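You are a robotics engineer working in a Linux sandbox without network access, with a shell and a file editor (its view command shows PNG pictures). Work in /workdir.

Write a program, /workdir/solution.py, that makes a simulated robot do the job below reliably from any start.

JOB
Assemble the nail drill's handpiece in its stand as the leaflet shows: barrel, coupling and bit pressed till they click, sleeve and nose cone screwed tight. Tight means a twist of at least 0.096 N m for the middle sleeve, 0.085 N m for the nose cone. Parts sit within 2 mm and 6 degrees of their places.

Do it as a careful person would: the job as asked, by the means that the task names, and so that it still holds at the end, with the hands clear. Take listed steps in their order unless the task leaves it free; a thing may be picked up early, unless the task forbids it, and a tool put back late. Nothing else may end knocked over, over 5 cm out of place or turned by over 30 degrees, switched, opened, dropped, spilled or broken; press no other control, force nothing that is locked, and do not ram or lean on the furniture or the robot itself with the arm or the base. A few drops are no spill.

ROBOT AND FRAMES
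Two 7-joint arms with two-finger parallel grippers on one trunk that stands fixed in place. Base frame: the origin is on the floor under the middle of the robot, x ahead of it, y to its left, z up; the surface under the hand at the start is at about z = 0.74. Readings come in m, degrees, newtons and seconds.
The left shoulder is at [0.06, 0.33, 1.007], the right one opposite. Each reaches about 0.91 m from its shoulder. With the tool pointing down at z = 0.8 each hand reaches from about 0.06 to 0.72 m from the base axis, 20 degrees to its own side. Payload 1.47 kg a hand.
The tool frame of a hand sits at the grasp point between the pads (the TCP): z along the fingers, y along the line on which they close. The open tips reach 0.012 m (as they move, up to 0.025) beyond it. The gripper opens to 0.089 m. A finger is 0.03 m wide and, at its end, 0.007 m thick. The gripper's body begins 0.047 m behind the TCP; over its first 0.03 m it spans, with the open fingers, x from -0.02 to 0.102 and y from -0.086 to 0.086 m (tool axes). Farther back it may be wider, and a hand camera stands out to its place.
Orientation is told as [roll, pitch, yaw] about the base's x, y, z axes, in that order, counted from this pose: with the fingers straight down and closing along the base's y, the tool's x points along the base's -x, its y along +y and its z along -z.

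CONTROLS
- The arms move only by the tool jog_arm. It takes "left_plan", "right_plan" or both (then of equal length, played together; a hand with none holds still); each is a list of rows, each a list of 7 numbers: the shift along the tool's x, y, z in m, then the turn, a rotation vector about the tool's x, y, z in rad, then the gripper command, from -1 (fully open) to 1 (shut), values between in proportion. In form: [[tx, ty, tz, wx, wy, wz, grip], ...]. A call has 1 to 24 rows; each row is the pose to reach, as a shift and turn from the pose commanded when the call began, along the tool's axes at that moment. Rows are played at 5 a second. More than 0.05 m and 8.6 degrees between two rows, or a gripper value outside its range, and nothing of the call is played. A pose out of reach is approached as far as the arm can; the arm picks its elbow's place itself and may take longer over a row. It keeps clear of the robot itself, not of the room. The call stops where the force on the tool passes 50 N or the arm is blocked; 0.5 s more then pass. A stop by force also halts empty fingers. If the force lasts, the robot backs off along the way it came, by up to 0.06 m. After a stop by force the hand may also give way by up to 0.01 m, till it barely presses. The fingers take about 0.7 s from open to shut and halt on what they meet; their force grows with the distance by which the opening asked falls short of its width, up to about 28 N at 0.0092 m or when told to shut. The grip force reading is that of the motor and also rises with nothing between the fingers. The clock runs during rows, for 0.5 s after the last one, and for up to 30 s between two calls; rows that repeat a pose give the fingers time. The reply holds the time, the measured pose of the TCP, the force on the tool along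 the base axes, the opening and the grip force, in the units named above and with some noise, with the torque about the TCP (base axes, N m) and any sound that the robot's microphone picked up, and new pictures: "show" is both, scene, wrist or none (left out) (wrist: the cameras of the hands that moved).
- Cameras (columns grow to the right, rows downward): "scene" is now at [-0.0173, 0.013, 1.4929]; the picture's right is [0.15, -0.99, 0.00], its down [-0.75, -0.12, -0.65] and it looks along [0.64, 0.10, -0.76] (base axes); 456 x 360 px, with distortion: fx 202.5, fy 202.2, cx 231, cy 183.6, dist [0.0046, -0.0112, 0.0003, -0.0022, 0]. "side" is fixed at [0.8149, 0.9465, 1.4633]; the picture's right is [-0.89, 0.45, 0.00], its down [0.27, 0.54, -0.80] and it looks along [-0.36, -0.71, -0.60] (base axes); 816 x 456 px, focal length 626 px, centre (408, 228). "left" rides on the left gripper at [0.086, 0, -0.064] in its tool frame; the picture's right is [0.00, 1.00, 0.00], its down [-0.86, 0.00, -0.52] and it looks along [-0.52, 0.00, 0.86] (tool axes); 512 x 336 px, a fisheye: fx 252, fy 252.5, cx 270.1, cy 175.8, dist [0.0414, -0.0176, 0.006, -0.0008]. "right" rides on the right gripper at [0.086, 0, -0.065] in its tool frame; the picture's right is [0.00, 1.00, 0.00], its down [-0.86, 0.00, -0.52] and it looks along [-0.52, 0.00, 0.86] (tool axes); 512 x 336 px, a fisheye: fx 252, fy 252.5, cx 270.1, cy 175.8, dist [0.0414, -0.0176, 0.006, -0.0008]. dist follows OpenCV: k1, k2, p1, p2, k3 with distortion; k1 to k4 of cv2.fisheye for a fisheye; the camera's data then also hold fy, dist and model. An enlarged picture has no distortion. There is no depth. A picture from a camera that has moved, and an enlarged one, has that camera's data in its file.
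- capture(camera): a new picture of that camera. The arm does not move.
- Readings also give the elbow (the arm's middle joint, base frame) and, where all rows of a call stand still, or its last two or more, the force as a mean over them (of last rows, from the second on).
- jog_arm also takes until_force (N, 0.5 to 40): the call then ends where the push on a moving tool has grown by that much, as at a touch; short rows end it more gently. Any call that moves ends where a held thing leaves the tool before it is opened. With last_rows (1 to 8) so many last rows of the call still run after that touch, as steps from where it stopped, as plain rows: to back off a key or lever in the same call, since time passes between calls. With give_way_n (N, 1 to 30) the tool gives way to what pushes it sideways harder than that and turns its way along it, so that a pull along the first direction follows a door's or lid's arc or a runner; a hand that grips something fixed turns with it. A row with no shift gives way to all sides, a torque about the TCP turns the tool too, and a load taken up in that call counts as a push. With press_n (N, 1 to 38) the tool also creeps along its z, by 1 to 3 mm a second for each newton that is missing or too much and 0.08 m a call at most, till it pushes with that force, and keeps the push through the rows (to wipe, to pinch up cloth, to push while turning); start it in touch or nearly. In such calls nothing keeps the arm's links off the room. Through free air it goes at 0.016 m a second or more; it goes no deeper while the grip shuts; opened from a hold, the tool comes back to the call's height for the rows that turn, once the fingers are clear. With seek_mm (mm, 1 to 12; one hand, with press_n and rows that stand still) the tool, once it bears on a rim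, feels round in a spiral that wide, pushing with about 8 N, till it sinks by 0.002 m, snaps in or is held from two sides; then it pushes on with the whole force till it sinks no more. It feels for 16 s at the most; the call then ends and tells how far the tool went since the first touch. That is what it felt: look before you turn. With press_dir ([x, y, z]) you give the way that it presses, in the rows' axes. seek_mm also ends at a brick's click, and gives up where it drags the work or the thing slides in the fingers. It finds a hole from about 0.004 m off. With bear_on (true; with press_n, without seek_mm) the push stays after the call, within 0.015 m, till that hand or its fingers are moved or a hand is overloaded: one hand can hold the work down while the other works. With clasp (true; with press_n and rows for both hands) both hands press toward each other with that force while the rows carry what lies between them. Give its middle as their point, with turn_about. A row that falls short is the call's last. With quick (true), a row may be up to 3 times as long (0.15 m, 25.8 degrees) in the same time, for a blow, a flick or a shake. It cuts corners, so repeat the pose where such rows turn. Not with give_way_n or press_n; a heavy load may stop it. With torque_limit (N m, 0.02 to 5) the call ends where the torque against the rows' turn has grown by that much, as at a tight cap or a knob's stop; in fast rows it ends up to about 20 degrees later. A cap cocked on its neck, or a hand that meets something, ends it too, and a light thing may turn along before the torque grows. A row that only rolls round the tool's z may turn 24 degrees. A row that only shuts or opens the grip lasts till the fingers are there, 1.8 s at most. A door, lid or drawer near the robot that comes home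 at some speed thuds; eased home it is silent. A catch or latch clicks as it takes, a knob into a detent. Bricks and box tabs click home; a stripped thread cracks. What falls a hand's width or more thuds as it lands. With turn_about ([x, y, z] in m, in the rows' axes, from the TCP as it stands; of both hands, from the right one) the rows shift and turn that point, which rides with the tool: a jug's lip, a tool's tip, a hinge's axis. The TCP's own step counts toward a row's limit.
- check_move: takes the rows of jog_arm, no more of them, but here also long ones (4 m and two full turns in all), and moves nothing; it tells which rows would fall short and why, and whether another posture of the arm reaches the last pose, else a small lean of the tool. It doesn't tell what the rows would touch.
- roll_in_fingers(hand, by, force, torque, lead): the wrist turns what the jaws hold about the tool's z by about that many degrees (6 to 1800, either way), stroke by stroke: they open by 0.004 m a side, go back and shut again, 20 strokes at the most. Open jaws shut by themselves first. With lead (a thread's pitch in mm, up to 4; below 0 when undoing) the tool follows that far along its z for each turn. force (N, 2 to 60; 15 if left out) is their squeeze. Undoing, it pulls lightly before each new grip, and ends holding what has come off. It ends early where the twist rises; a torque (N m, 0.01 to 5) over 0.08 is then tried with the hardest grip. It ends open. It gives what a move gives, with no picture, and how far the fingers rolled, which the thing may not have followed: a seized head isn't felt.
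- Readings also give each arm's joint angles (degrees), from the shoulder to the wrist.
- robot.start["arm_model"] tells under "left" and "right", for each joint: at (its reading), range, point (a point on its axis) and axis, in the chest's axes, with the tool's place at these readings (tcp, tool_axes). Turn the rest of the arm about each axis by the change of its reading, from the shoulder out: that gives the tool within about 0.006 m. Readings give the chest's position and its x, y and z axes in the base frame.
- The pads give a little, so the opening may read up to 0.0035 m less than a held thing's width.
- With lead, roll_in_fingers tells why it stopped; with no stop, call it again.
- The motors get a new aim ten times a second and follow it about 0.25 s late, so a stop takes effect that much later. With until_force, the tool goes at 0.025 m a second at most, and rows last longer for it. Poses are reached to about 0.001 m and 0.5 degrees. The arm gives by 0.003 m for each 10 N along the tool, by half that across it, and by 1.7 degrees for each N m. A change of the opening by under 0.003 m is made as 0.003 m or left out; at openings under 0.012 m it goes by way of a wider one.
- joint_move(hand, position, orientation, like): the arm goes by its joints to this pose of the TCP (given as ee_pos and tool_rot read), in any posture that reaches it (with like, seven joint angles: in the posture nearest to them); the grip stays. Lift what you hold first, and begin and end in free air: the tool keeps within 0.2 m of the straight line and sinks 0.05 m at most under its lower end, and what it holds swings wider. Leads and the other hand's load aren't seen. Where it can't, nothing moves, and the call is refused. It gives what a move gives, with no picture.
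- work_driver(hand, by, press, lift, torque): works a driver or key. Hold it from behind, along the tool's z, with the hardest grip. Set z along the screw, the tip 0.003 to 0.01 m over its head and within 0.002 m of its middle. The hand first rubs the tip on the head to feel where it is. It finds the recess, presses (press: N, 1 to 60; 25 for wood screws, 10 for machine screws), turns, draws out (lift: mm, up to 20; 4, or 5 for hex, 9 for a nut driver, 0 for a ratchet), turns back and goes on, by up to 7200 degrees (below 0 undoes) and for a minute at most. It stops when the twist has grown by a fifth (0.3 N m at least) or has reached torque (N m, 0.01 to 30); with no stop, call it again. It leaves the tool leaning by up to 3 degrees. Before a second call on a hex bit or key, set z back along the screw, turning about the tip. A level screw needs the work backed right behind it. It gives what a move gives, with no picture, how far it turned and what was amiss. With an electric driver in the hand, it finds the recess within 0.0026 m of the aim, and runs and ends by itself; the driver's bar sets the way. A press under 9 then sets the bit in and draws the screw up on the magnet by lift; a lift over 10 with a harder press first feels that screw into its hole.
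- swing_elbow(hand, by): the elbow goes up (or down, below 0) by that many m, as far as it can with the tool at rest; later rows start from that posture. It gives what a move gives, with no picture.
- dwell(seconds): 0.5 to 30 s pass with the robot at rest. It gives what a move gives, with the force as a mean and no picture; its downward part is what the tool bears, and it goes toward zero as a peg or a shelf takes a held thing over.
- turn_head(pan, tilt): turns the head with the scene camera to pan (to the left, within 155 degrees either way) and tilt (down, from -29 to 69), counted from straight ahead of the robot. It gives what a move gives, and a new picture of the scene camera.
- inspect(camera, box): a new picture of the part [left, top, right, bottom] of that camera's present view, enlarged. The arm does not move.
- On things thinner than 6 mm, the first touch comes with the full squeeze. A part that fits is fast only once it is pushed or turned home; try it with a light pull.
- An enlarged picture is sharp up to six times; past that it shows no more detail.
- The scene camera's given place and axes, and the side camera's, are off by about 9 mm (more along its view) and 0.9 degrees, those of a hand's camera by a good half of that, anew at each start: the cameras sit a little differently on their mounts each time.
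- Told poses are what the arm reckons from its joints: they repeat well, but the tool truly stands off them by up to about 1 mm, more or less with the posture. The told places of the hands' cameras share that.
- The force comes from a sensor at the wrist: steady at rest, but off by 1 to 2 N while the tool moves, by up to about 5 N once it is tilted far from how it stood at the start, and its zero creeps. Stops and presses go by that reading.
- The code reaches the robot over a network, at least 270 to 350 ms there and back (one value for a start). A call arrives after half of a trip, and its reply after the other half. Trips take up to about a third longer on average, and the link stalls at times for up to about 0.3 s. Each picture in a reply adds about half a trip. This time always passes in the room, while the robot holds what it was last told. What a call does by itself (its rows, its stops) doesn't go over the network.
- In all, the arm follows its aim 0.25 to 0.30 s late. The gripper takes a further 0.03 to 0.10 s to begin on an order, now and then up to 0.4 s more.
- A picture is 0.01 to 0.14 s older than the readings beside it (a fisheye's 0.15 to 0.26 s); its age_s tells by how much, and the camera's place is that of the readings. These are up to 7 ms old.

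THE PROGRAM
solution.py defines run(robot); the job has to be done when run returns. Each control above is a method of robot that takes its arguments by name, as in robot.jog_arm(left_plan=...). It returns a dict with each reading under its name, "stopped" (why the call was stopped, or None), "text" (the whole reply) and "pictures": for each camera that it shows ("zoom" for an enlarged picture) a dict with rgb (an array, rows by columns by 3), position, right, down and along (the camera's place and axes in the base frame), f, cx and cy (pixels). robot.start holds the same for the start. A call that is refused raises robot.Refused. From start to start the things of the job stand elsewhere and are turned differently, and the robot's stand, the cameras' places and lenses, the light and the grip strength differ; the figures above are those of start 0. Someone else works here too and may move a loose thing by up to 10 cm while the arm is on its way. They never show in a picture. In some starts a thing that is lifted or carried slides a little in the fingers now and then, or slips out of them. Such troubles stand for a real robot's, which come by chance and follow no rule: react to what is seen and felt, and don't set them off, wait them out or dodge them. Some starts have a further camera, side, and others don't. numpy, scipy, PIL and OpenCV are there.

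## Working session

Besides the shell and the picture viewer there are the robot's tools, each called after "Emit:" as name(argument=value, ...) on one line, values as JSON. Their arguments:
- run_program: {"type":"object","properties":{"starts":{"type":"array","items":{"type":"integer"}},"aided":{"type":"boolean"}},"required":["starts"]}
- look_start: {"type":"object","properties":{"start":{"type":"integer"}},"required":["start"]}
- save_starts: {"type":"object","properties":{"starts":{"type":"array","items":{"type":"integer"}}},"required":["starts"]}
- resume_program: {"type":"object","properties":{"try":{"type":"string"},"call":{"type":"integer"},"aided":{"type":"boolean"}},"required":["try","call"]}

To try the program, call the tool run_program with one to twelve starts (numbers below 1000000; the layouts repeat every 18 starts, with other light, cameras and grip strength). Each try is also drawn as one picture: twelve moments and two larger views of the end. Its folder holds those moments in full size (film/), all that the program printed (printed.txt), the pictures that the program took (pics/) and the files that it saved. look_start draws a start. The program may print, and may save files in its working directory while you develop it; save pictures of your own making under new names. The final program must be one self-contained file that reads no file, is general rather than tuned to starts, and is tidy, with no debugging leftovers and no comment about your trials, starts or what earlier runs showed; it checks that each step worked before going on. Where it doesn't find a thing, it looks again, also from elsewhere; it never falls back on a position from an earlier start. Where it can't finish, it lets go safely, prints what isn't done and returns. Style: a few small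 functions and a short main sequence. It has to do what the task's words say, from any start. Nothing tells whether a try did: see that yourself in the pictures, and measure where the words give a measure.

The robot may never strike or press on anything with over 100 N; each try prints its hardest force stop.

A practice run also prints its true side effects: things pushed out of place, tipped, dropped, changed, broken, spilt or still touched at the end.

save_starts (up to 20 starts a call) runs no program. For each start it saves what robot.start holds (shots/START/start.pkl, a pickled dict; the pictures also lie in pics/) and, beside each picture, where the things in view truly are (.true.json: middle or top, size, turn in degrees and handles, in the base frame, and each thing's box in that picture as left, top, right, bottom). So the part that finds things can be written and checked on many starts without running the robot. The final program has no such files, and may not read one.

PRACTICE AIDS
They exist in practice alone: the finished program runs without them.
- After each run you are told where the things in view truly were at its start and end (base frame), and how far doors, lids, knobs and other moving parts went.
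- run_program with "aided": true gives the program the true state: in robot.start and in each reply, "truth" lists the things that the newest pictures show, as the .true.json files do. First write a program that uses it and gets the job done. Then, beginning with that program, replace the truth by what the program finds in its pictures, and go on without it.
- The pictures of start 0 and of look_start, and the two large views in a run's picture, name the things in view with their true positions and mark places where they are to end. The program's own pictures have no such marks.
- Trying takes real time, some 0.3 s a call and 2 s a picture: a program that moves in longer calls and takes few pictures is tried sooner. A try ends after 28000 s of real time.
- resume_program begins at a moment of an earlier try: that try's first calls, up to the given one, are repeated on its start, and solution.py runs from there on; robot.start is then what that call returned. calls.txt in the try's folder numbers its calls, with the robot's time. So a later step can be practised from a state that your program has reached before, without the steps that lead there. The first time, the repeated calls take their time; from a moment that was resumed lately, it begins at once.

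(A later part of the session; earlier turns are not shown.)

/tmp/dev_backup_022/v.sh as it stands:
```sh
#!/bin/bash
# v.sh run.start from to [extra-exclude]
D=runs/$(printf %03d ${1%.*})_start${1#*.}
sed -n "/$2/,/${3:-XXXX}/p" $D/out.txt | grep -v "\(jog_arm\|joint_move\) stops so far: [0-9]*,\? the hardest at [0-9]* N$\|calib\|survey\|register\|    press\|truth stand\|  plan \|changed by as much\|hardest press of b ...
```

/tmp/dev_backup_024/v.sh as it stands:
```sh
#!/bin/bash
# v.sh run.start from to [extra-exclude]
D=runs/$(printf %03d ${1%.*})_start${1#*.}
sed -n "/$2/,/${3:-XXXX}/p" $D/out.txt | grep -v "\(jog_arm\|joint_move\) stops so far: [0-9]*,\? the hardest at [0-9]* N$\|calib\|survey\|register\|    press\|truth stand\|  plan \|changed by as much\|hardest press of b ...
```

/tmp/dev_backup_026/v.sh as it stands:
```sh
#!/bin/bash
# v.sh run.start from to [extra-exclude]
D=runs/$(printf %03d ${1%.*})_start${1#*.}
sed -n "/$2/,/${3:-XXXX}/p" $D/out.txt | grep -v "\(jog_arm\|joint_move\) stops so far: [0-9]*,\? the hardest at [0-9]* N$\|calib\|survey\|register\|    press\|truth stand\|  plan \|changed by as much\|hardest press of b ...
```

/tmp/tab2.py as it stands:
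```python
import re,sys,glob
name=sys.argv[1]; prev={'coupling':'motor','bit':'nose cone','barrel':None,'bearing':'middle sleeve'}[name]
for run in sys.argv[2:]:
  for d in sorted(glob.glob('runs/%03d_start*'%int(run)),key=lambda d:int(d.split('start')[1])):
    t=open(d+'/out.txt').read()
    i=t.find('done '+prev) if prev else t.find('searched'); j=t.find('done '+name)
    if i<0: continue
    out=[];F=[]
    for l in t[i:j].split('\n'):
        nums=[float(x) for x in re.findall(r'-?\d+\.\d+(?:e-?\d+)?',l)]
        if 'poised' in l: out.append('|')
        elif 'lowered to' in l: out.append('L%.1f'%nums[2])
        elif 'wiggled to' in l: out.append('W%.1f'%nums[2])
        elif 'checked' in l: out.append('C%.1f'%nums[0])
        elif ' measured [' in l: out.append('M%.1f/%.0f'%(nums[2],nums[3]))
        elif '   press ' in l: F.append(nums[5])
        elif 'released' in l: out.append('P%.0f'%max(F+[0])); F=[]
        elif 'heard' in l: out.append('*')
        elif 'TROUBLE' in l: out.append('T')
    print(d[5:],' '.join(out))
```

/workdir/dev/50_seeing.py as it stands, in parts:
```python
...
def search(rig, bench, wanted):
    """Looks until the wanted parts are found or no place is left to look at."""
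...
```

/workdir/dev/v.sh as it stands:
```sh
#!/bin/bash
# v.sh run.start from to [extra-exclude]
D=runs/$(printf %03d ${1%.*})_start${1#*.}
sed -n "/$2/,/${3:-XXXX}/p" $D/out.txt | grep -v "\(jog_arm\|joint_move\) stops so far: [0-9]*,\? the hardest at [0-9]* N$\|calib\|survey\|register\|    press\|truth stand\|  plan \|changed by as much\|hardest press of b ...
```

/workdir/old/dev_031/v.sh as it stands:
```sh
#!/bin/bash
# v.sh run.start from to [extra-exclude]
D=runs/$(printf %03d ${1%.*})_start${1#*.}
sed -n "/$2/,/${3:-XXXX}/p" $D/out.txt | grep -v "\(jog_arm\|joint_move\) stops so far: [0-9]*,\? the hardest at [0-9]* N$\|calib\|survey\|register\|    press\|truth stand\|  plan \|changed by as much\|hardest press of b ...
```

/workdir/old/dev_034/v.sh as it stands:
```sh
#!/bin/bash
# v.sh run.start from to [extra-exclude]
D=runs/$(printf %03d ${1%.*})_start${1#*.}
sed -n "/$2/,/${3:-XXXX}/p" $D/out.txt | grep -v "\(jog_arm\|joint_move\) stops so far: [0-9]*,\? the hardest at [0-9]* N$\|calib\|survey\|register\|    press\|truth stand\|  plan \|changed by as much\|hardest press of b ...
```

Emit:
run_program(starts=[120,121,122,123,124,125,126,127,128,129,130,131], aided=true)

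```text
start 120: the program ran to its end; ended at 1450 s after 611 calls; force stops 0; side effects: none; picture: runs/040_start120/film.png
truly, at the start (base frame, m): handpiece stand middle [0.684, -0.054, 0.772], turned -165.0 degrees; drill motor middle [0.789, 0.231, 0.774], turned 155.0 degrees; ball bearing middle [0.692, -0.15, 0.76], turned -90.0 degrees; chuck spindle middle [0.692, -0.215, 0.777], turned -90.0 degrees; lock ring middle [0.612, -0.159, 0.758], turned 58.0 degrees; handpiece barrel middle [0.587, 0.156, 0.762], turned 79.0 degrees; shaft coupling middle [0.667, 0.149, 0.755], turned -108.0 degrees; middle sleeve middle [0.767, 0.091, 0.754], turned 2.0 degrees; nose cone middle [0.529, -0.196, 0.754], turned -28.0 degrees; carbide barrel bit middle [0.606, -0.25, 0.769], turned -90.0 degrees; handpiece lesson board middle [0.642, -0.05, 0.755], turned -90.0 degrees
truly, at the end (base frame, m): handpiece stand middle [0.684, -0.054, 0.772], turned -165.0 degrees; drill motor middle [0.684, -0.054, 0.813], turned 126.0 degrees; ball bearing middle [0.685, -0.055, 0.886], turned -65.0 degrees; chuck spindle middle [0.685, -0.055, 0.879], turned -49.0 degrees; lock ring middle [0.684, -0.055, 0.868], turned 25.0 degrees; handpiece barrel middle [0.684, -0.054, 0.797], turned 141.0 degrees; shaft coupling middle [0.684, -0.054, 0.848], turned 89.0 degrees; middle sleeve middle [0.684, -0.055, 0.852], turned -65.0 degrees; nose cone middle [0.684, -0.055, 0.892], turned -89.0 degrees; carbide barrel bit middle [0.685, -0.055, 0.914], turned -175.0 degrees
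The handpiece is assembled.

start 121: the program ran to its end; ended at 1516 s after 656 calls; force stops 0; side effects: none; picture: runs/040_start121/film.png
truly, at the start (base frame, m): handpiece stand middle [0.691, 0.126, 0.772], turned -162.0 degrees; drill motor middle [0.631, 0.298, 0.783], turned -26.0 degrees; ball bearing middle [0.692, 0.0, 0.76], turned -90.0 degrees; chuck spindle middle [0.692, -0.065, 0.777], turned -90.0 degrees; lock ring middle [0.66, -0.127, 0.758], turned -177.0 degrees; handpiece barrel middle [0.722, 0.491, 0.753], turned 62.0 degrees; shaft coupling middle [0.644, 0.027, 0.755], turned -167.0 degrees; middle sleeve middle [0.739, -0.072, 0.762], turned 59.0 degrees; nose cone middle [0.555, 0.192, 0.763], turned 178.0 degrees; carbide barrel bit middle [0.606, -0.1, 0.769], turned -90.0 degrees; handpiece lesson board middle [0.642, 0.1, 0.755], turned -90.0 degrees
truly, at the end (base frame, m): handpiece stand middle [0.691, 0.126, 0.772], turned -162.0 degrees; drill motor middle [0.691, 0.125, 0.813], turned -62.0 degrees; ball bearing middle [0.69, 0.125, 0.886], turned -106.0 degrees; chuck spindle middle [0.69, 0.125, 0.88], turned -115.0 degrees; lock ring middle [0.691, 0.125, 0.868], turned -153.0 degrees; handpiece barrel middle [0.691, 0.126, 0.797], turned 172.0 degrees; shaft coupling middle [0.691, 0.125, 0.848], turned 125.0 degrees; middle sleeve middle [0.691, 0.125, 0.852], turned 134.0 degrees; nose cone middle [0.691, 0.125, 0.892], turned -64.0 degrees; carbide barrel bit middle [0.69, 0.125, 0.915], turned -45.0 degrees
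The handpiece is assembled.

start 122: the program ran to its end; ended at 1631 s after 689 calls; force stops 0; side effects: none; picture: runs/040_start122/film.png
truly, at the start (base frame, m): handpiece stand middle [0.61, 0.105, 0.772], turned -108.0 degrees; drill motor middle [0.589, 0.45, 0.774], turned 92.0 degrees; ball bearing middle [0.642, 0.0, 0.76], turned -90.0 degrees; chuck spindle middle [0.642, -0.065, 0.777], turned -90.0 degrees; lock ring middle [0.621, -0.189, 0.754], turned 39.0 degrees; handpiece barrel middle [0.555, 0.373, 0.762], turned 72.0 degrees; shaft coupling middle [0.707, 0.156, 0.746], turned -46.0 degrees; middle sleeve middle [0.671, 0.22, 0.763], turned 177.0 degrees; nose cone middle [0.515, -0.042, 0.763], turned 28.0 degrees; carbide barrel bit middle [0.556, -0.1, 0.769], turned -90.0 degrees; handpiece lesson board middle [0.592, 0.1, 0.755], turned -90.0 degrees; pink t-shirt middle [0.699, -0.317, 0.784], its own corners (two of the hem, then the upper outer ends) [[0.605, -0.325, 0.743], [0.709, -0.299, 0.742], [0.618, -0.446, 0.752], [0.63, -0.258, 0.741]], the middle of its top edge [0.809, -0.349, 0.745], 12% lying open
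truly, at the end (base frame, m): handpiece stand middle [0.61, 0.105, 0.772], turned -108.0 degrees; drill motor middle [0.61, 0.105, 0.813], turned 59.0 degrees; ball bearing middle [0.61, 0.105, 0.886], turned -76.0 degrees; chuck spindle middle [0.61, 0.105, 0.879], turned -82.0 degrees; lock ring middle [0.609, 0.105, 0.868], turned -174.0 degrees; handpiece barrel middle [0.61, 0.105, 0.797], turned 103.0 degrees; shaft coupling middle [0.61, 0.105, 0.848], turned 101.0 degrees; middle sleeve middle [0.61, 0.105, 0.852], turned 168.0 degrees; nose cone middle [0.61, 0.105, 0.892], turned -160.0 degrees; carbide barrel bit middle [0.609, 0.105, 0.914], turned -82.0 degrees; pink t-shirt middle [0.699, -0.317, 0.784], its own corners (two of the hem, then the upper outer ends) [[0.605, -0.325, 0.743], [0.709, -0.299, 0.742], [0.618, -0.446, 0.752], [0.63, -0.258, 0.741]], the middle of its top edge [0.809, -0.349, 0.745], 12% lying open
Trouble: a part slipped out of the fingers.
Trouble: a part slipped out of the fingers.
Trouble: the bearing is not home.
The handpiece is assembled.

start 123: the program ran to its end; ended at 1854 s after 749 calls; force stops 0; side effects: none; picture: runs/040_start123/film.png
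truly, at the start (base frame, m): handpiece stand middle [0.598, 0.012, 0.772], turned -90.0 degrees; drill motor middle [0.616, 0.284, 0.783], turned -46.0 degrees; ball bearing middle [0.638, -0.087, 0.76], turned -90.0 degrees; chuck spindle middle [0.638, -0.152, 0.777], turned -90.0 degrees; lock ring middle [0.537, -0.088, 0.758], turned 148.0 degrees; handpiece barrel middle [0.735, 0.268, 0.753], turned 176.0 degrees; shaft coupling middle [0.675, -0.011, 0.755], turned -158.0 degrees; middle sleeve middle [0.724, 0.127, 0.754], turned -145.0 degrees; nose cone middle [0.521, 0.178, 0.763], turned -162.0 degrees; carbide barrel bit middle [0.552, -0.188, 0.769], turned -90.0 degrees; pink t-shirt middle [0.699, -0.417, 0.784], its own corners (two of the hem, then the upper outer ends) [[0.605, -0.425, 0.743], [0.709, -0.399, 0.742], [0.618, -0.546, 0.752], [0.63, -0.358, 0.741]], the middle of its top edge [0.809, -0.449, 0.745], 12% lying open; handpiece lesson board middle [0.588, 0.012, 0.755], turned -90.0 degrees
truly, at the end (base frame, m): handpiece stand middle [0.597, 0.012, 0.772], turned -90.0 degrees; drill motor middle [0.597, 0.012, 0.813], turned -107.0 degrees; ball bearing middle [0.597, 0.012, 0.886], turned -100.0 degrees; chuck spindle middle [0.597, 0.012, 0.88], turned -63.0 degrees; lock ring middle [0.597, 0.012, 0.868], turned 152.0 degrees; handpiece barrel middle [0.597, 0.012, 0.797], turned -64.0 degrees; shaft coupling middle [0.597, 0.012, 0.848], turned -138.0 degrees; middle sleeve middle [0.597, 0.012, 0.852], turned -126.0 degrees; nose cone middle [0.597, 0.012, 0.892], turned -40.0 degrees; carbide barrel bit middle [0.596, 0.012, 0.914], turned 139.0 degrees; pink t-shirt middle [0.699, -0.417, 0.784], its own corners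 (two of the hem, then the upper outer ends) [[0.605, -0.425, 0.743], [0.709, -0.399, 0.742], [0.618, -0.546, 0.752], [0.63, -0.358, 0.741]], the middle of its top edge [0.809, -0.449, 0.745], 12% lying open
truly, parts that move: red desk lamp lower arm turns from -35 (shut) to 35 (open) degrees: 0 at the start, 0 to 0 on the way, 0 at the end; red desk lamp swivel turns from -150 (shut) to 150 (open) degrees: -0 at the start, -0 to -0 on the way, -0 at the end; television remote next button slides from 0 (shut) to 2 (open) mm: -0 at the start, -0 to -0 on the way, -0 at the end
The handpiece is assembled.

start 124: the program ran to its end; ended at 1571 s after 635 calls; force stops 0; side effects: none; picture: runs/040_start124/film.png
truly, at the start (base frame, m): handpiece stand middle [0.602, 0.0, 0.772], turned -90.0 degrees; drill motor middle [0.602, 0.364, 0.774], turned 121.0 degrees; ball bearing middle [0.642, -0.1, 0.76], turned -90.0 degrees; chuck spindle middle [0.642, -0.165, 0.777], turned -90.0 degrees; lock ring middle [0.678, -0.246, 0.758], turned 178.0 degrees; handpiece barrel middle [0.619, 0.268, 0.762], turned -104.0 degrees; shaft coupling middle [0.682, 0.216, 0.755], turned 130.0 degrees; middle sleeve middle [0.707, 0.113, 0.758], turned -33.0 degrees; nose cone middle [0.455, 0.144, 0.751], turned -36.0 degrees; carbide barrel bit middle [0.556, -0.2, 0.769], turned -90.0 degrees; handpiece lesson board middle [0.592, 0.0, 0.755], turned -90.0 degrees
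truly, at the end (base frame, m): handpiece stand middle [0.602, 0.0, 0.772], turned -90.0 degrees; drill motor middle [0.602, 0.0, 0.814], turned 82.0 degrees; ball bearing middle [0.602, 0.0, 0.886], turned -77.0 degrees; chuck spindle middle [0.602, -0.001, 0.88], turned -72.0 degrees; lock ring middle [0.602, 0.0, 0.868], turned -117.0 degrees; handpiece barrel middle [0.602, 0.0, 0.797], turned 78.0 degrees; shaft coupling middle [0.602, 0.0, 0.848], turned 116.0 degrees; middle sleeve middle [0.602, 0.0, 0.852], turned 175.0 degrees; nose cone middle [0.602, 0.0, 0.892], turned 82.0 degrees; carbide barrel bit middle [0.602, -0.001, 0.914], turned 160.0 degrees; pink t-shirt middle [0.699, -0.417, 0.784], its own corners (two of the hem, then the upper outer ends) [[0.605, -0.425, 0.743], [0.709, -0.399, 0.742], [0.618, -0.546, 0.752], [0.63, -0.358, 0.741]], the middle of its top edge [0.809, -0.449, 0.745], 12% lying open
Trouble: a part slipped out of the fingers.
The handpiece is assembled.

start 125: the program ran to its end; ended at 1758 s after 744 calls; force stops 0; side effects: none; picture: runs/040_start125/film.png
truly, at the start (base frame, m): handpiece stand middle [0.671, -0.001, 0.772], turned -90.0 degrees; drill motor middle [0.752, 0.292, 0.774], turned 107.0 degrees; ball bearing middle [0.711, -0.101, 0.76], turned -90.0 degrees; chuck spindle middle [0.711, -0.166, 0.777], turned -90.0 degrees; lock ring middle [0.578, -0.028, 0.758], turned -1.0 degrees; handpiece barrel middle [0.63, 0.242, 0.762], turned -76.0 degrees; shaft coupling middle [0.661, 0.079, 0.755], turned -48.0 degrees; middle sleeve middle [0.674, 0.123, 0.763], turned -88.0 degrees; nose cone middle [0.582, -0.075, 0.763], turned 162.0 degrees; handpiece lesson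 board middle [0.661, -0.001, 0.755], turned -90.0 degrees
truly, at the end (base frame, m): handpiece stand middle [0.672, -0.001, 0.772], turned -90.0 degrees; drill motor middle [0.671, -0.001, 0.813], turned 65.0 degrees; ball bearing middle [0.671, -0.001, 0.886], turned -60.0 degrees; chuck spindle middle [0.671, -0.001, 0.88], turned -72.0 degrees; lock ring middle [0.671, -0.001, 0.868], turned -13.0 degrees; handpiece barrel middle [0.671, -0.001, 0.797], turned 112.0 degrees; shaft coupling middle [0.671, -0.001, 0.848], turned 90.0 degrees; middle sleeve middle [0.671, -0.001, 0.852], turned 152.0 degrees; nose cone middle [0.671, -0.001, 0.892], turned 171.0 degrees; carbide barrel bit middle [0.671, -0.001, 0.915], turned -59.0 degrees
Trouble: the coupling is upside down.
Trouble: the bearing sits askew.
The handpiece is assembled.

start 126: the program ran to its end; ended at 1764 s after 732 calls; force stops 0; side effects: none; picture: runs/040_start126/film.png
truly, at the start (base frame, m): handpiece stand middle [0.652, 0.15, 0.772], turned -90.0 degrees; drill motor middle [0.617, 0.354, 0.783], turned -39.0 degrees; ball bearing middle [0.692, 0.05, 0.76], turned -90.0 degrees; chuck spindle middle [0.692, -0.015, 0.777], turned -90.0 degrees; lock ring middle [0.735, -0.118, 0.758], turned -78.0 degrees; handpiece barrel middle [0.698, 0.413, 0.762], turned -119.0 degrees; shaft coupling middle [0.735, 0.124, 0.755], turned -99.0 degrees; middle sleeve middle [0.749, 0.228, 0.761], turned -5.0 degrees; nose cone middle [0.699, -0.158, 0.752], turned 168.0 degrees; carbide barrel bit middle [0.606, -0.05, 0.769], turned -90.0 degrees; pink t-shirt middle [0.749, -0.267, 0.784], its own corners (two of the hem, then the upper outer ends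) [[0.655, -0.275, 0.743], [0.759, -0.249, 0.742], [0.668, -0.396, 0.752], [0.68, -0.208, 0.741]], the middle of its top edge [0.859, -0.299, 0.745], 12% lying open
truly, at the end (base frame, m): handpiece stand middle [0.652, 0.15, 0.772], turned -90.0 degrees; drill motor middle [0.651, 0.15, 0.814], turned -81.0 degrees; ball bearing middle [0.651, 0.149, 0.886], turned -95.0 degrees; chuck spindle middle [0.65, 0.149, 0.88], turned -154.0 degrees; lock ring middle [0.651, 0.149, 0.868], turned -14.0 degrees; handpiece barrel middle [0.651, 0.15, 0.797], turned 57.0 degrees; shaft coupling middle [0.651, 0.15, 0.848], turned 100.0 degrees; middle sleeve middle [0.651, 0.15, 0.852], turned 106.0 degrees; nose cone middle [0.651, 0.15, 0.892], turned -145.0 degrees; carbide barrel bit middle [0.65, 0.149, 0.915], turned -122.0 degrees
Trouble: the barrel sits askew.
The handpiece is assembled.

start 127: the program ran to its end; ended at 1520 s after 643 calls; force stops 0; side effects: none; picture: runs/040_start127/film.png
truly, at the start (base frame, m): handpiece stand middle [0.663, -0.071, 0.772], turned 0.0 degrees; drill motor middle [0.687, 0.243, 0.774], turned 158.0 degrees; ball bearing middle [0.652, -0.153, 0.76], turned -90.0 degrees; chuck spindle middle [0.652, -0.218, 0.777], turned -90.0 degrees; lock ring middle [0.52, -0.078, 0.758], turned -144.0 degrees; handpiece barrel middle [0.638, 0.285, 0.753], turned 66.0 degrees; shaft coupling middle [0.73, 0.013, 0.746], turned 35.0 degrees; middle sleeve middle [0.609, 0.057, 0.763], turned -47.0 degrees; nose cone middle [0.435, -0.159, 0.751], turned -82.0 degrees; carbide barrel bit middle [0.566, -0.253, 0.769], turned -90.0 degrees; handpiece lesson board middle [0.603, -0.053, 0.755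], turned -90.0 degrees
truly, at the end (base frame, m): handpiece stand middle [0.663, -0.071, 0.772], turned 0.0 degrees; drill motor middle [0.663, -0.072, 0.813], turned -180.0 degrees; ball bearing middle [0.663, -0.072, 0.886], turned -73.0 degrees; chuck spindle middle [0.662, -0.072, 0.88], turned -77.0 degrees; lock ring middle [0.663, -0.072, 0.868], turned 17.0 degrees; handpiece barrel middle [0.663, -0.071, 0.797], turned 125.0 degrees; shaft coupling middle [0.662, -0.072, 0.848], turned 65.0 degrees; middle sleeve middle [0.662, -0.072, 0.852], turned -145.0 degrees; nose cone middle [0.662, -0.072, 0.892], turned -97.0 degrees; carbide barrel bit middle [0.662, -0.072, 0.915], turned 112.0 degrees; pink t-shirt middle [0.699, -0.467, 0.784], its own corners (two of the hem, then the upper outer ends) [[0.605, -0.475, 0.743], [0.709, -0.449, 0.742], [0.618, -0.596, 0.752], [0.63, -0.408, 0.741]], the middle of its top edge [0.809, -0.499, 0.745], 12% lying open
The handpiece is assembled.

start 128: the program ran to its end; ended at 1535 s after 643 calls; force stops 0; side effects: none; picture: runs/040_start128/film.png
truly, at the start (base frame, m): handpiece stand middle [0.602, 0.0, 0.772], turned -90.0 degrees; drill motor middle [0.619, 0.225, 0.783], turned -112.0 degrees; ball bearing middle [0.642, -0.1, 0.76], turned -90.0 degrees; chuck spindle middle [0.642, -0.165, 0.777], turned -90.0 degrees; lock ring middle [0.508, -0.165, 0.758], turned 18.0 degrees; handpiece barrel middle [0.631, 0.323, 0.753], turned -16.0 degrees; shaft coupling middle [0.705, 0.022, 0.749], turned 15.0 degrees; middle sleeve middle [0.71, 0.077, 0.753], turned 11.0 degrees; nose cone middle [0.51, -0.017, 0.763], turned 140.0 degrees; carbide barrel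 bit middle [0.556, -0.2, 0.769], turned -90.0 degrees; handpiece lesson board middle [0.592, 0.0, 0.755], turned -90.0 degrees; pink t-shirt middle [0.699, -0.417, 0.784], its own corners (two of the hem, then the upper outer ends) [[0.605, -0.425, 0.743], [0.709, -0.399, 0.742], [0.618, -0.546, 0.752], [0.63, -0.358, 0.741]], the middle of its top edge [0.809, -0.449, 0.745], 12% lying open; leaflet middle [0.84, 0.092, 0.873], turned -90.0 degrees
truly, at the end (base frame, m): handpiece stand middle [0.602, 0.0, 0.772], turned -90.0 degrees; drill motor middle [0.602, 0.0, 0.813], turned 170.0 degrees; ball bearing middle [0.602, 0.0, 0.886], turned -97.0 degrees; chuck spindle middle [0.603, 0.0, 0.88], turned -28.0 degrees; lock ring middle [0.602, 0.0, 0.868], turned 51.0 degrees; handpiece barrel middle [0.602, 0.0, 0.797], turned 71.0 degrees; shaft coupling middle [0.602, 0.0, 0.848], turned 36.0 degrees; middle sleeve middle [0.602, 0.0, 0.852], turned 12.0 degrees; nose cone middle [0.602, 0.0, 0.892], turned -176.0 degrees; carbide barrel bit middle [0.603, 0.0, 0.915], turned -88.0 degrees; pink t-shirt middle [0.699, -0.417, 0.784], its own corners (two of the hem, then the upper outer ends) [[0.605, -0.425, 0.743], [0.709, -0.399, 0.742], [0.618, -0.546, 0.752], [0.63, -0.358, 0.741]], the middle of its top edge [0.809, -0.449, 0.745], 12% lying open
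Trouble: a part slipped out of the fingers.
Trouble: the nose cone is not where it was.
The handpiece is assembled.

start 129: the program ran to its end; ended at 1469 s after 609 calls; force stops 0; side effects: none; picture: runs/040_start129/film.png
truly, at the start (base frame, m): handpiece stand middle [0.596, 0.09, 0.772], turned -17.0 degrees; drill motor middle [0.667, 0.329, 0.783], turned 143.0 degrees; ball bearing middle [0.642, -0.05, 0.76], turned -90.0 degrees; chuck spindle middle [0.642, -0.115, 0.777], turned -90.0 degrees; lock ring middle [0.583, -0.238, 0.754], turned 37.0 degrees; handpiece barrel middle [0.544, 0.398, 0.753], turned 150.0 degrees; shaft coupling middle [0.601, 0.273, 0.755], turned 90.0 degrees; middle sleeve middle [0.737, 0.113, 0.753], turned 14.0 degrees; nose cone middle [0.674, -0.182, 0.763], turned 34.0 degrees; carbide barrel bit middle [0.556, -0.15, 0.769], turned -90.0 degrees
truly, at the end (base frame, m): handpiece stand middle [0.596, 0.09, 0.772], turned -17.0 degrees; drill motor middle [0.596, 0.09, 0.813], turned 109.0 degrees; ball bearing middle [0.596, 0.09, 0.886], turned -115.0 degrees; chuck spindle middle [0.595, 0.09, 0.88], turned -112.0 degrees; lock ring middle [0.595, 0.09, 0.868], turned -149.0 degrees; handpiece barrel middle [0.596, 0.09, 0.797], turned 68.0 degrees; shaft coupling middle [0.596, 0.09, 0.848], turned 149.0 degrees; middle sleeve middle [0.596, 0.09, 0.852], turned -73.0 degrees; nose cone middle [0.595, 0.09, 0.892], turned 80.0 degrees; carbide barrel bit middle [0.595, 0.091, 0.914], turned -49.0 degrees; pink t-shirt middle [0.699, -0.367, 0.784], its own corners (two of the hem, then the upper outer ends) [[0.605, -0.375, 0.743], [0.709, -0.349, 0.742], [0.618, -0.496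, 0.752], [0.63, -0.308, 0.741]], the middle of its top edge [0.809, -0.399, 0.745], 12% lying open
The handpiece is assembled.

start 130: the program ran to its end; ended at 1597 s after 670 calls; force stops 0; side effects: none; picture: runs/040_start130/film.png
truly, at the start (base frame, m): handpiece stand middle [0.63, -0.005, 0.772], turned -14.0 degrees; drill motor middle [0.673, 0.331, 0.774], turned 31.0 degrees; ball bearing middle [0.642, -0.1, 0.76], turned -90.0 degrees; chuck spindle middle [0.642, -0.165, 0.777], turned -90.0 degrees; lock ring middle [0.62, -0.29, 0.754], turned 91.0 degrees; handpiece barrel middle [0.668, 0.277, 0.762], turned -139.0 degrees; shaft coupling middle [0.706, 0.19, 0.746], turned -162.0 degrees; middle sleeve middle [0.601, 0.224, 0.762], turned 150.0 degrees; nose cone middle [0.505, 0.035, 0.763], turned -122.0 degrees; carbide barrel bit middle [0.556, -0.2, 0.769], turned -90.0 degrees; handpiece lesson board middle [0.592, 0.0, 0.755], turned -90.0 degrees; pink t-shirt middle [0.699, -0.417, 0.784], its own corners (two of the hem, then the upper outer ends) [[0.605, -0.425, 0.743], [0.709, -0.399, 0.742], [0.618, -0.546, 0.752], [0.63, -0.358, 0.741]], the middle of its top edge [0.809, -0.449, 0.745], 12% lying open
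truly, at the end (base frame, m): handpiece stand middle [0.63, -0.005, 0.772], turned -14.0 degrees; drill motor middle [0.63, -0.005, 0.813], turned -50.0 degrees; ball bearing middle [0.63, -0.005, 0.886], turned -79.0 degrees; chuck spindle middle [0.631, -0.005, 0.88], turned -93.0 degrees; lock ring middle [0.63, -0.005, 0.868], turned -119.0 degrees; handpiece barrel middle [0.63, -0.005, 0.797], turned 104.0 degrees; shaft coupling middle [0.63, -0.005, 0.848], turned 84.0 degrees; middle sleeve middle [0.63, -0.005, 0.852], turned -103.0 degrees; nose cone middle [0.63, -0.005, 0.892], turned -124.0 degrees; carbide barrel bit middle [0.631, -0.005, 0.915], turned 115.0 degrees; pink t-shirt middle [0.699, -0.417, 0.784], its own corners (two of the hem, then the upper outer ends) [[0.605, -0.425, 0.743], [0.709, -0.399, 0.742], [0.618, -0.546, 0.752], [0.63, -0.358, 0.741]], the middle of its top edge [0.809, -0.449, 0.745], 12% lying open
Trouble: the fingers missed the coupling.
Trouble: the bearing sits askew.
The handpiece is assembled.

start 131: the program ran to its end; ended at 1644 s after 691 calls; force stops 0; side effects: none; picture: runs/040_start131/film.png
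truly, at the start (base frame, m): handpiece stand middle [0.618, 0.033, 0.772], turned 17.0 degrees; drill motor middle [0.548, 0.19, 0.783], turned 145.0 degrees; ball bearing middle [0.643, -0.099, 0.76], turned -89.0 degrees; chuck spindle middle [0.643, -0.164, 0.777], turned -90.0 degrees; lock ring middle [0.639, -0.276, 0.758], turned 98.0 degrees; handpiece barrel middle [0.79, 0.264, 0.753], turned -10.0 degrees; shaft coupling middle [0.588, -0.075, 0.755], turned 174.0 degrees; middle sleeve middle [0.679, 0.172, 0.763], turned -73.0 degrees; nose cone middle [0.572, -0.169, 0.763], turned 165.0 degrees; carbide barrel bit middle [0.559, -0.199, 0.769], turned -89.0 degrees; handpiece lesson board middle [0.592, 0.001, 0.755], turned -90.0 degrees; leaflet middle [0.849, 0.012, 0.873], turned -90.0 degrees
truly, at the end (base frame, m): handpiece stand middle [0.618, 0.033, 0.772], turned 17.0 degrees; drill motor middle [0.618, 0.033, 0.813], turned 131.0 degrees; ball bearing middle [0.617, 0.033, 0.886], turned -75.0 degrees; chuck spindle middle [0.617, 0.033, 0.879], turned -45.0 degrees; lock ring middle [0.618, 0.033, 0.868], turned -83.0 degrees; handpiece barrel middle [0.618, 0.033, 0.797], turned 68.0 degrees; shaft coupling middle [0.617, 0.033, 0.848], turned 114.0 degrees; middle sleeve middle [0.617, 0.033, 0.852], turned 104.0 degrees; nose cone middle [0.617, 0.033, 0.892], turned -173.0 degrees; carbide barrel bit middle [0.617, 0.033, 0.914], turned 164.0 degrees; pink t-shirt middle [0.699, -0.417, 0.784], its own corners (two of the hem, then the upper outer ends) [[0.605, -0.425, 0.743], [0.709, -0.399, 0.742], [0.618, -0.546, 0.752], [0.63, -0.358, 0.741]], the middle of its top edge [0.809, -0.449, 0.745], 12% lying open
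Trouble: a part slipped out of the fingers.
The handpiece is assembled.
```

```bash
cd /workdir; cp -r dev old/dev_040; sed -i "s/elif 'lowered to' in l: out.append('L%.1f'%nums\[2\])/elif 'lowered to' in l: out.append('L%.1f'%nums[2]); F=[]/" /tmp/tab2.py; for p in barrel coupling bearing bit; do echo $p; python3 /tmp/tab2.py $p 40; done; W=150 dev/v.sh 40.126 "poised" "TROUBLE" "eased" | head -16
```

```text
barrel
040_start120 | L29.5 L22.8 M23.6/1 * P14 M16.0/1
040_start121 | L31.8 L24.1 M23.8/0 * P18 M15.0/1
040_start122 T | L32.1 L24.1 M24.2/1 * P20 M15.1/1
040_start123 | L29.7 L23.2 M23.5/0 * P15 M14.7/0
040_start124 | L32.4 L24.5 M24.5/1 * P22 M15.3/1
040_start125 | L31.3 L23.4 M23.5/1 * P14 M15.1/0
040_start126 | L32.2 L24.1 M24.5/2 T | L32.2 L24.6 M24.9/1 * P23 M14.9/1
040_start127 | L32.4 L24.4 M24.6/2 * P26 M15.2/1
040_start128 | L32.0 L24.6 M24.7/1 * P21 M15.5/1
040_start129 | L29.0 L23.8 M23.8/1 * P18 M14.7/0
040_start130 | L32.0 L24.3 M24.7/1 * P26 M14.9/0
040_start131 T | L31.8 L24.2 M24.5/0 * P23 M14.7/0
coupling
040_start120 | L92.4 L89.0 M91.4/1 * P26 M86.4/3
040_start121 | L93.4 W93.0 L90.1 C91.5 M91.5/1 * P27 M86.2/1
040_start122 | L92.5 L89.8 C91.4 M92.0/2 * P27 M86.0/1
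040_start123 | L92.4 L89.5 M90.8/0 * P19 M86.4/1
040_start124 | L94.0 W93.8 L91.3 C92.1 M91.9/1 * P29 M86.5/2
040_start125 | L95.3 W94.8 C95.5 | L85.1 T | L94.4 W94.2 L91.3 C92.0 M92.2/1 * P30 M86.8/1
040_start126 | L93.4 W93.4 L91.1 C91.4 M91.5/2 * P25 M86.4/1
040_start127 | L93.2 W93.0 L89.9 C91.4 M91.4/1 * P24 M86.0/1
040_start128 | L93.6 W93.2 L89.8 M89.9/1 * P20 M86.4/1
040_start129 | L94.1 W94.1 L91.3 C91.7 M91.6/1 * P25 M86.3/1
040_start130 T | L92.5 L89.7 C90.9 M90.9/1 * P22 M86.7/2
040_start131 | L93.2 W92.9 L90.1 C91.0 M91.0/2 * P22 M86.1/2
bearing
040_start120 | L130.7 L130.5 M129.8/1 P34 M130.1/0
040_start121 | L133.1 W132.4 L131.3 M131.9/0 P35 M129.9/0
040_start122 | L132.3 W132.2 L131.8 M132.1/1 P36 M129.8/0 T P44 M129.7/0
040_start123 | L131.3 L131.0 M130.1/1 P35 M129.7/0
040_start124 | L132.0 W131.8 L131.5 M132.0/1 P35 M130.1/0
040_start125 | L132.9 W132.7 L132.6 M132.8/1 M133.6/2 T | L132.0 W131.7 L130.5 M131.1/0 P35 M130.1/0
040_start126 | L132.0 W131.9 L129.0 M130.2/0 P35 M129.9/0
040_start127 | L132.2 W132.0 L130.9 M131.6/0 P36 M130.0/0
040_start128 | L132.2 W132.0 L131.5 M131.8/1 P36 M129.9/0
040_start129 | L132.8 W132.2 L130.6 M130.6/2 P36 M129.8/0
040_start130 | L132.2 W132.2 L131.4 M131.7/1 T | L132.9 W130.5 L130.2 M130.7/4 P37 M129.7/1
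040_start131 | L130.4 L130.0 M130.0/1 P36 M129.9/0
bit
040_start120 | L146.3 * L141.2 M141.1/1
040_start121 | L144.5 * L142.3 M142.1/1
040_start122 | L146.5 * L142.3 M140.4/2
040_start123 | L143.2 * L141.3 M141.4/1
040_start124 | L142.7 * L140.5 M141.0/1
040_start125 | * L142.6 M142.1/0
040_start126 | * L143.0 M142.2/1
040_start127 | L146.3 * L142.1 M142.1/1
040_start128 | L145.4 * L142.1 M142.4/1
040_start129 | L146.9 * L141.7 M141.4/1
040_start130 | L143.4 * L141.3 M142.1/1
040_start131 | L145.6 * L140.8 M140.9/2
poised [-0.024 -0.580 44.4] [2.3 0.0 0.1]
lowered to [0.465 -0.993 32.2] [2.2 -0.5 1.0]
truth barrel [0.653 0.15 0.814] yaw 87.0 tilt 1 [0.784 0.845]
lowered to [1.309 -2.058 24.0] [-2.2 -0.3 13.9]
truth barrel [0.653 0.149 0.806] yaw 87.0 tilt 3 [0.776 0.837]
measured [-0.082 0.557 24.5] tilt 2.290 0.495
truth barrel [0.652 0.15 0.807] yaw 87.0 tilt 2 [0.776 0.837]
over left [0.429 -1.309 0.220] 0.0 0.289 17.1 [180.0 0.0]
off centre [0.512 -2.264] 0.317
TROUBLE the barrel sits askew
poised [-0.158 0.383 45.0] [1.1 0.3 -0.2]
lowered to [0.408 -0.282 32.2] [1.5 0.1 0.8]
truth barrel [0.652 0.15 0.814] yaw 62.0 tilt 0 [0.784 0.844]
lowered to [0.205 -0.253 24.6] [-3.0 -0.1 13.1]
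truth barrel [0.652 0.15 0.807] yaw 62.0 tilt 0 [0.777 0.837]
measured [0.087 0.352 24.8] tilt 0.584 0.499
```

```bash
cd /workdir && for s in 122 125 130; do echo == $s; W=130 dev/v.sh 40.$s "done middle" "done bearing" "eased\|examine\|at grasp\|closed\|lifted" | head -24; done
```

```text
== 122
== checkpoint 404 done middle sleeve t 1017.7
grasp left 0.023 [[0.0 -0.0 -1.0] [0.0 0.0 0.028]] direct
last look 0.501 [-1.338 -1.740 0.895] 0.355
held [-0.094 -0.235 -0.189] tilt 1.55 score [0.22 0.22 0.22 0.23] off [-0.361 -0.583]
poised [-0.732 -0.226 134.5] [-0.8 -0.7 0.2]
lowered to [0.331 -0.490 132.2] [-0.4 -0.7 0.4]
truth bearing [0.61 0.105 0.889] yaw -74.0 tilt 1 [0.885 0.893]
wiggled to [0.038 -0.526 132.1] [-0.1 -0.2 4.3]
truth bearing [0.61 0.105 0.889] yaw -74.0 tilt 1 [0.884 0.893]
lowered to [0.759 -0.833 131.7] [-0.7 -0.3 14.3]
truth bearing [0.61 0.105 0.888] yaw -75.0 tilt 0 [0.884 0.892]
measured [-0.137 0.118 132.1] tilt 1.157 0.507
truth bearing [0.61 0.106 0.888] yaw -75.0 tilt 1 [0.884 0.892]
over left [0.226 1.024 -1.327] 1.566 0.348 -7.2 [210.0 0.0]
off centre [0.026 0.397] 0.422
measured [-0.560 -1.123 129.8] tilt 0.093 0.429
truth bearing [0.61 0.106 0.886] yaw -75.0 tilt 0 [0.882 0.89]
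TROUBLE the bearing is not home
truth bearing [0.61 0.106 0.886] yaw -75.0 tilt 0 [0.882 0.89]
over left [0.729 0.979 -1.104] 1.294 0.362 -5.6 [210.0 0.0]
off centre [0.427 0.695] 0.385
measured [-0.575 -1.224 129.7] tilt 0.134 0.414
truth bearing [0.61 0.105 0.886] yaw -75.0 tilt 0 [0.882 0.89]
== checkpoint 508 done bearing t 1186.4
== 125
== checkpoint 453 done middle sleeve t 1090.7
grasp right 0.023 [[-0.0 0.0 -1.0] [0.0 -0.0 0.028]] direct
last look 0.586 [0.182 -0.670 0.329] 0.524
held [-0.591 0.601 -0.867] tilt 3.760 score [0.23 0.23 0.24 0.22] off [-0.992 1.733]
#472 jog_arm right hand out of reach approached as far as the arm can: row 2 (row 2: the arm is stretched; short by 0.003 m and 2.
#473 jog_arm right hand out of reach approached as far as the arm can: row 3 (row 3: the arm is stretched; short by 0.004 m and 1.
#474 jog_arm right hand out of reach approached as far as the arm can: row 3 (row 3: the arm is stretched; short by 0.003 m and 1.
#475 jog_arm right hand out of reach approached as far as the arm can: row 2 (row 2: the arm is stretched; short by 0.005 m and 1.
#476 jog_arm right hand out of reach approached as far as the arm can: row 2 (row 2: the arm is stretched; short by 0.004 m and 0.
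#477 jog_arm right hand out of reach approached as far as the arm can: row 2 (row 2: the arm is stretched; short by 0.004 m and 0.
#478 jog_arm right hand out of reach approached as far as the arm can: row 2 (row 2: the arm is stretched; short by 0.003 m and 0.
poised [-5.923 -2.515 134.1] [0.0 -0.8 -0.5]
lowered to [-6.249 -2.445 132.9] [0.1 -1.0 0.2]
truth bearing [0.665 -0.003 0.889] yaw -65.0 tilt 3 [0.885 0.894]
wiggled to [-5.712 -2.436 132.7] [-0.5 -0.9 2.7]
truth bearing [0.666 -0.003 0.889] yaw -65.0 tilt 3 [0.885 0.893]
lowered to [-5.366 -2.339 132.5] [-0.5 -1.1 12.7]
truth bearing [0.666 -0.003 0.889] yaw -65.0 tilt 2 [0.885 0.893]
#492 jog_arm right hand out of reach approached as far as the arm can: row 2 (row 2: the arm is stretched; short by 0.012 m and 0.
measured [-0.533 -0.734 132.8] tilt 1.395 0.227
truth bearing [0.665 -0.004 0.889] yaw -64.0 tilt 0 [0.885 0.893]
measured [-2.801 0.666 133.5] tilt 1.735 0.345
truth bearing [0.665 -0.004 0.889] yaw -64.0 tilt 0 [0.885 0.893]
over right [-5.983 -3.471 -0.596] 0.0 0.534 -1.1 [150.0 0.0]
== 130
== checkpoint 377 done middle sleeve t 953.8
grasp right 0.023 [[0.0 -0.0 -1.0] [0.0 -0.0 0.028]] direct
last look 0.573 [0.521 -0.043 -0.364] 0.703
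held [-1.628 1.642 -0.959] tilt 1.115 score [0.24 0.24 0.24 0.21] off [-1.751 2.807]
poised [-0.582 -0.111 134.3] [0.3 -0.1 0.0]
lowered to [-0.111 0.288 132.1] [-0.8 -0.7 5.5]
truth bearing [0.632 -0.006 0.889] yaw -74.0 tilt 1 [0.885 0.893]
wiggled to [-0.240 0.688 132.1] [0.0 -0.4 3.4]
truth bearing [0.632 -0.006 0.889] yaw -74.0 tilt 0 [0.885 0.893]
lowered to [0.154 0.969 131.3] [1.0 -0.6 13.6]
truth bearing [0.632 -0.005 0.889] yaw -73.0 tilt 3 [0.884 0.893]
measured [0.013 -0.775 131.6] tilt 1.329 0.340
truth bearing [0.631 -0.005 0.888] yaw -72.0 tilt 8 [0.883 0.893]
over right [1.129 -0.900 -0.151] 10.0 0.367 0.0 [150.0 0.0]
TROUBLE the bearing sits askew
truth bearing [0.631 -0.005 0.888] yaw -72.0 tilt 8 [0.883 0.893]
grasp left 0.023 [[0.0 -0.0 -1.0] [0.0 0.0 0.028]] direct
last look 0.467 [0.890 0.944 0.495] 2.389
held [0.370 -0.976 -0.365] tilt 1.028 score [0.25 0.25 0.25 0.25] off [0.541 -1.174]
poised [-0.465 0.844 134.7] [-0.7 -0.2 0.7]
lowered to [-0.126 0.243 132.9] [-0.3 -0.1 1.5]
truth bearing [0.63 -0.004 0.889] yaw -82.0 tilt 1 [0.885 0.893]
wiggled to [-0.192 0.739 130.5] [-1.6 -0.5 4.9]
truth bearing [0.63 -0.003 0.887] yaw -82.0 tilt 1 [0.883 0.891]
```

```bash
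cd /workdir && grep -c "out of reach" runs/0{32,34,40}_start*/out.txt | grep -v ":0"; grep -h "out of reach" runs/0{32,34,40}_start*/out.txt | sed -E 's/^ *[0-9]+ +//; s/hand out of reach, approached as far as the arm can//' | cut -c1-150 | head -30; grep -h "poised" runs/0{32,34,40}_start*/out.txt | python3 -c "
import sys,re,numpy as np
A=np.array([[float(x) for x in re.search(r'\[(.*?)\]',l)[1].split(',')] for l in sys.stdin]); d=np.hypot(A[:,0],A[:,1]); print(len(d),np.sort(d)[-12:].round(2))"; grep -n "say(\|DEBUG\|TAG\[\|NOTE\|tell_\|checkpoint\|confirmed.tried" dev/[1-8]*.py | grep -v "^[^:]*:[0-9]*: *\(say(\|DEBUG(\|TAG\[0\] =\|NOTE.update\|tell_found\|checkpoint(\|confirmed.tried\)"
```

```text
runs/032_start107/out.txt:1
runs/032_start98/out.txt:1
runs/040_start125/out.txt:9
#413 jog_arm right : row 5 (row 5: the arm is stretched; short by 0.007 m and 0.0 degrees)
#406 jog_arm right : row 5 (row 5: the arm is stretched; short by 0.011 m and 0.0 degrees)
#472 jog_arm right : row 2 (row 2: the arm is stretched; short by 0.003 m and 2.0 degrees)
#473 jog_arm right : row 3 (row 3: the arm is stretched; short by 0.004 m and 1.0 degrees)
#474 jog_arm right : row 3 (row 3: the arm is stretched; short by 0.003 m and 1.0 degrees)
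#475 jog_arm right : row 2 (row 2: the arm is stretched; short by 0.005 m and 1.0 degrees)
#476 jog_arm right : row 2 (row 2: the arm is stretched; short by 0.004 m and 0.0 degrees)
#477 jog_arm right : row 2 (row 2: the arm is stretched; short by 0.004 m and 0.0 degrees)
#478 jog_arm right : row 2 (row 2: the arm is stretched; short by 0.003 m and 0.0 degrees)
#492 jog_arm right : row 2 (row 2: the arm is stretched; short by 0.012 m and 0.0 degrees)
#549 jog_arm right : row 6 (row 6: the arm is stretched; short by 0.012 m and 0.0 degrees)
357 [1.23 1.26 1.26 1.27 1.3  1.36 1.37 1.38 1.38 1.39 1.53 6.44]
```

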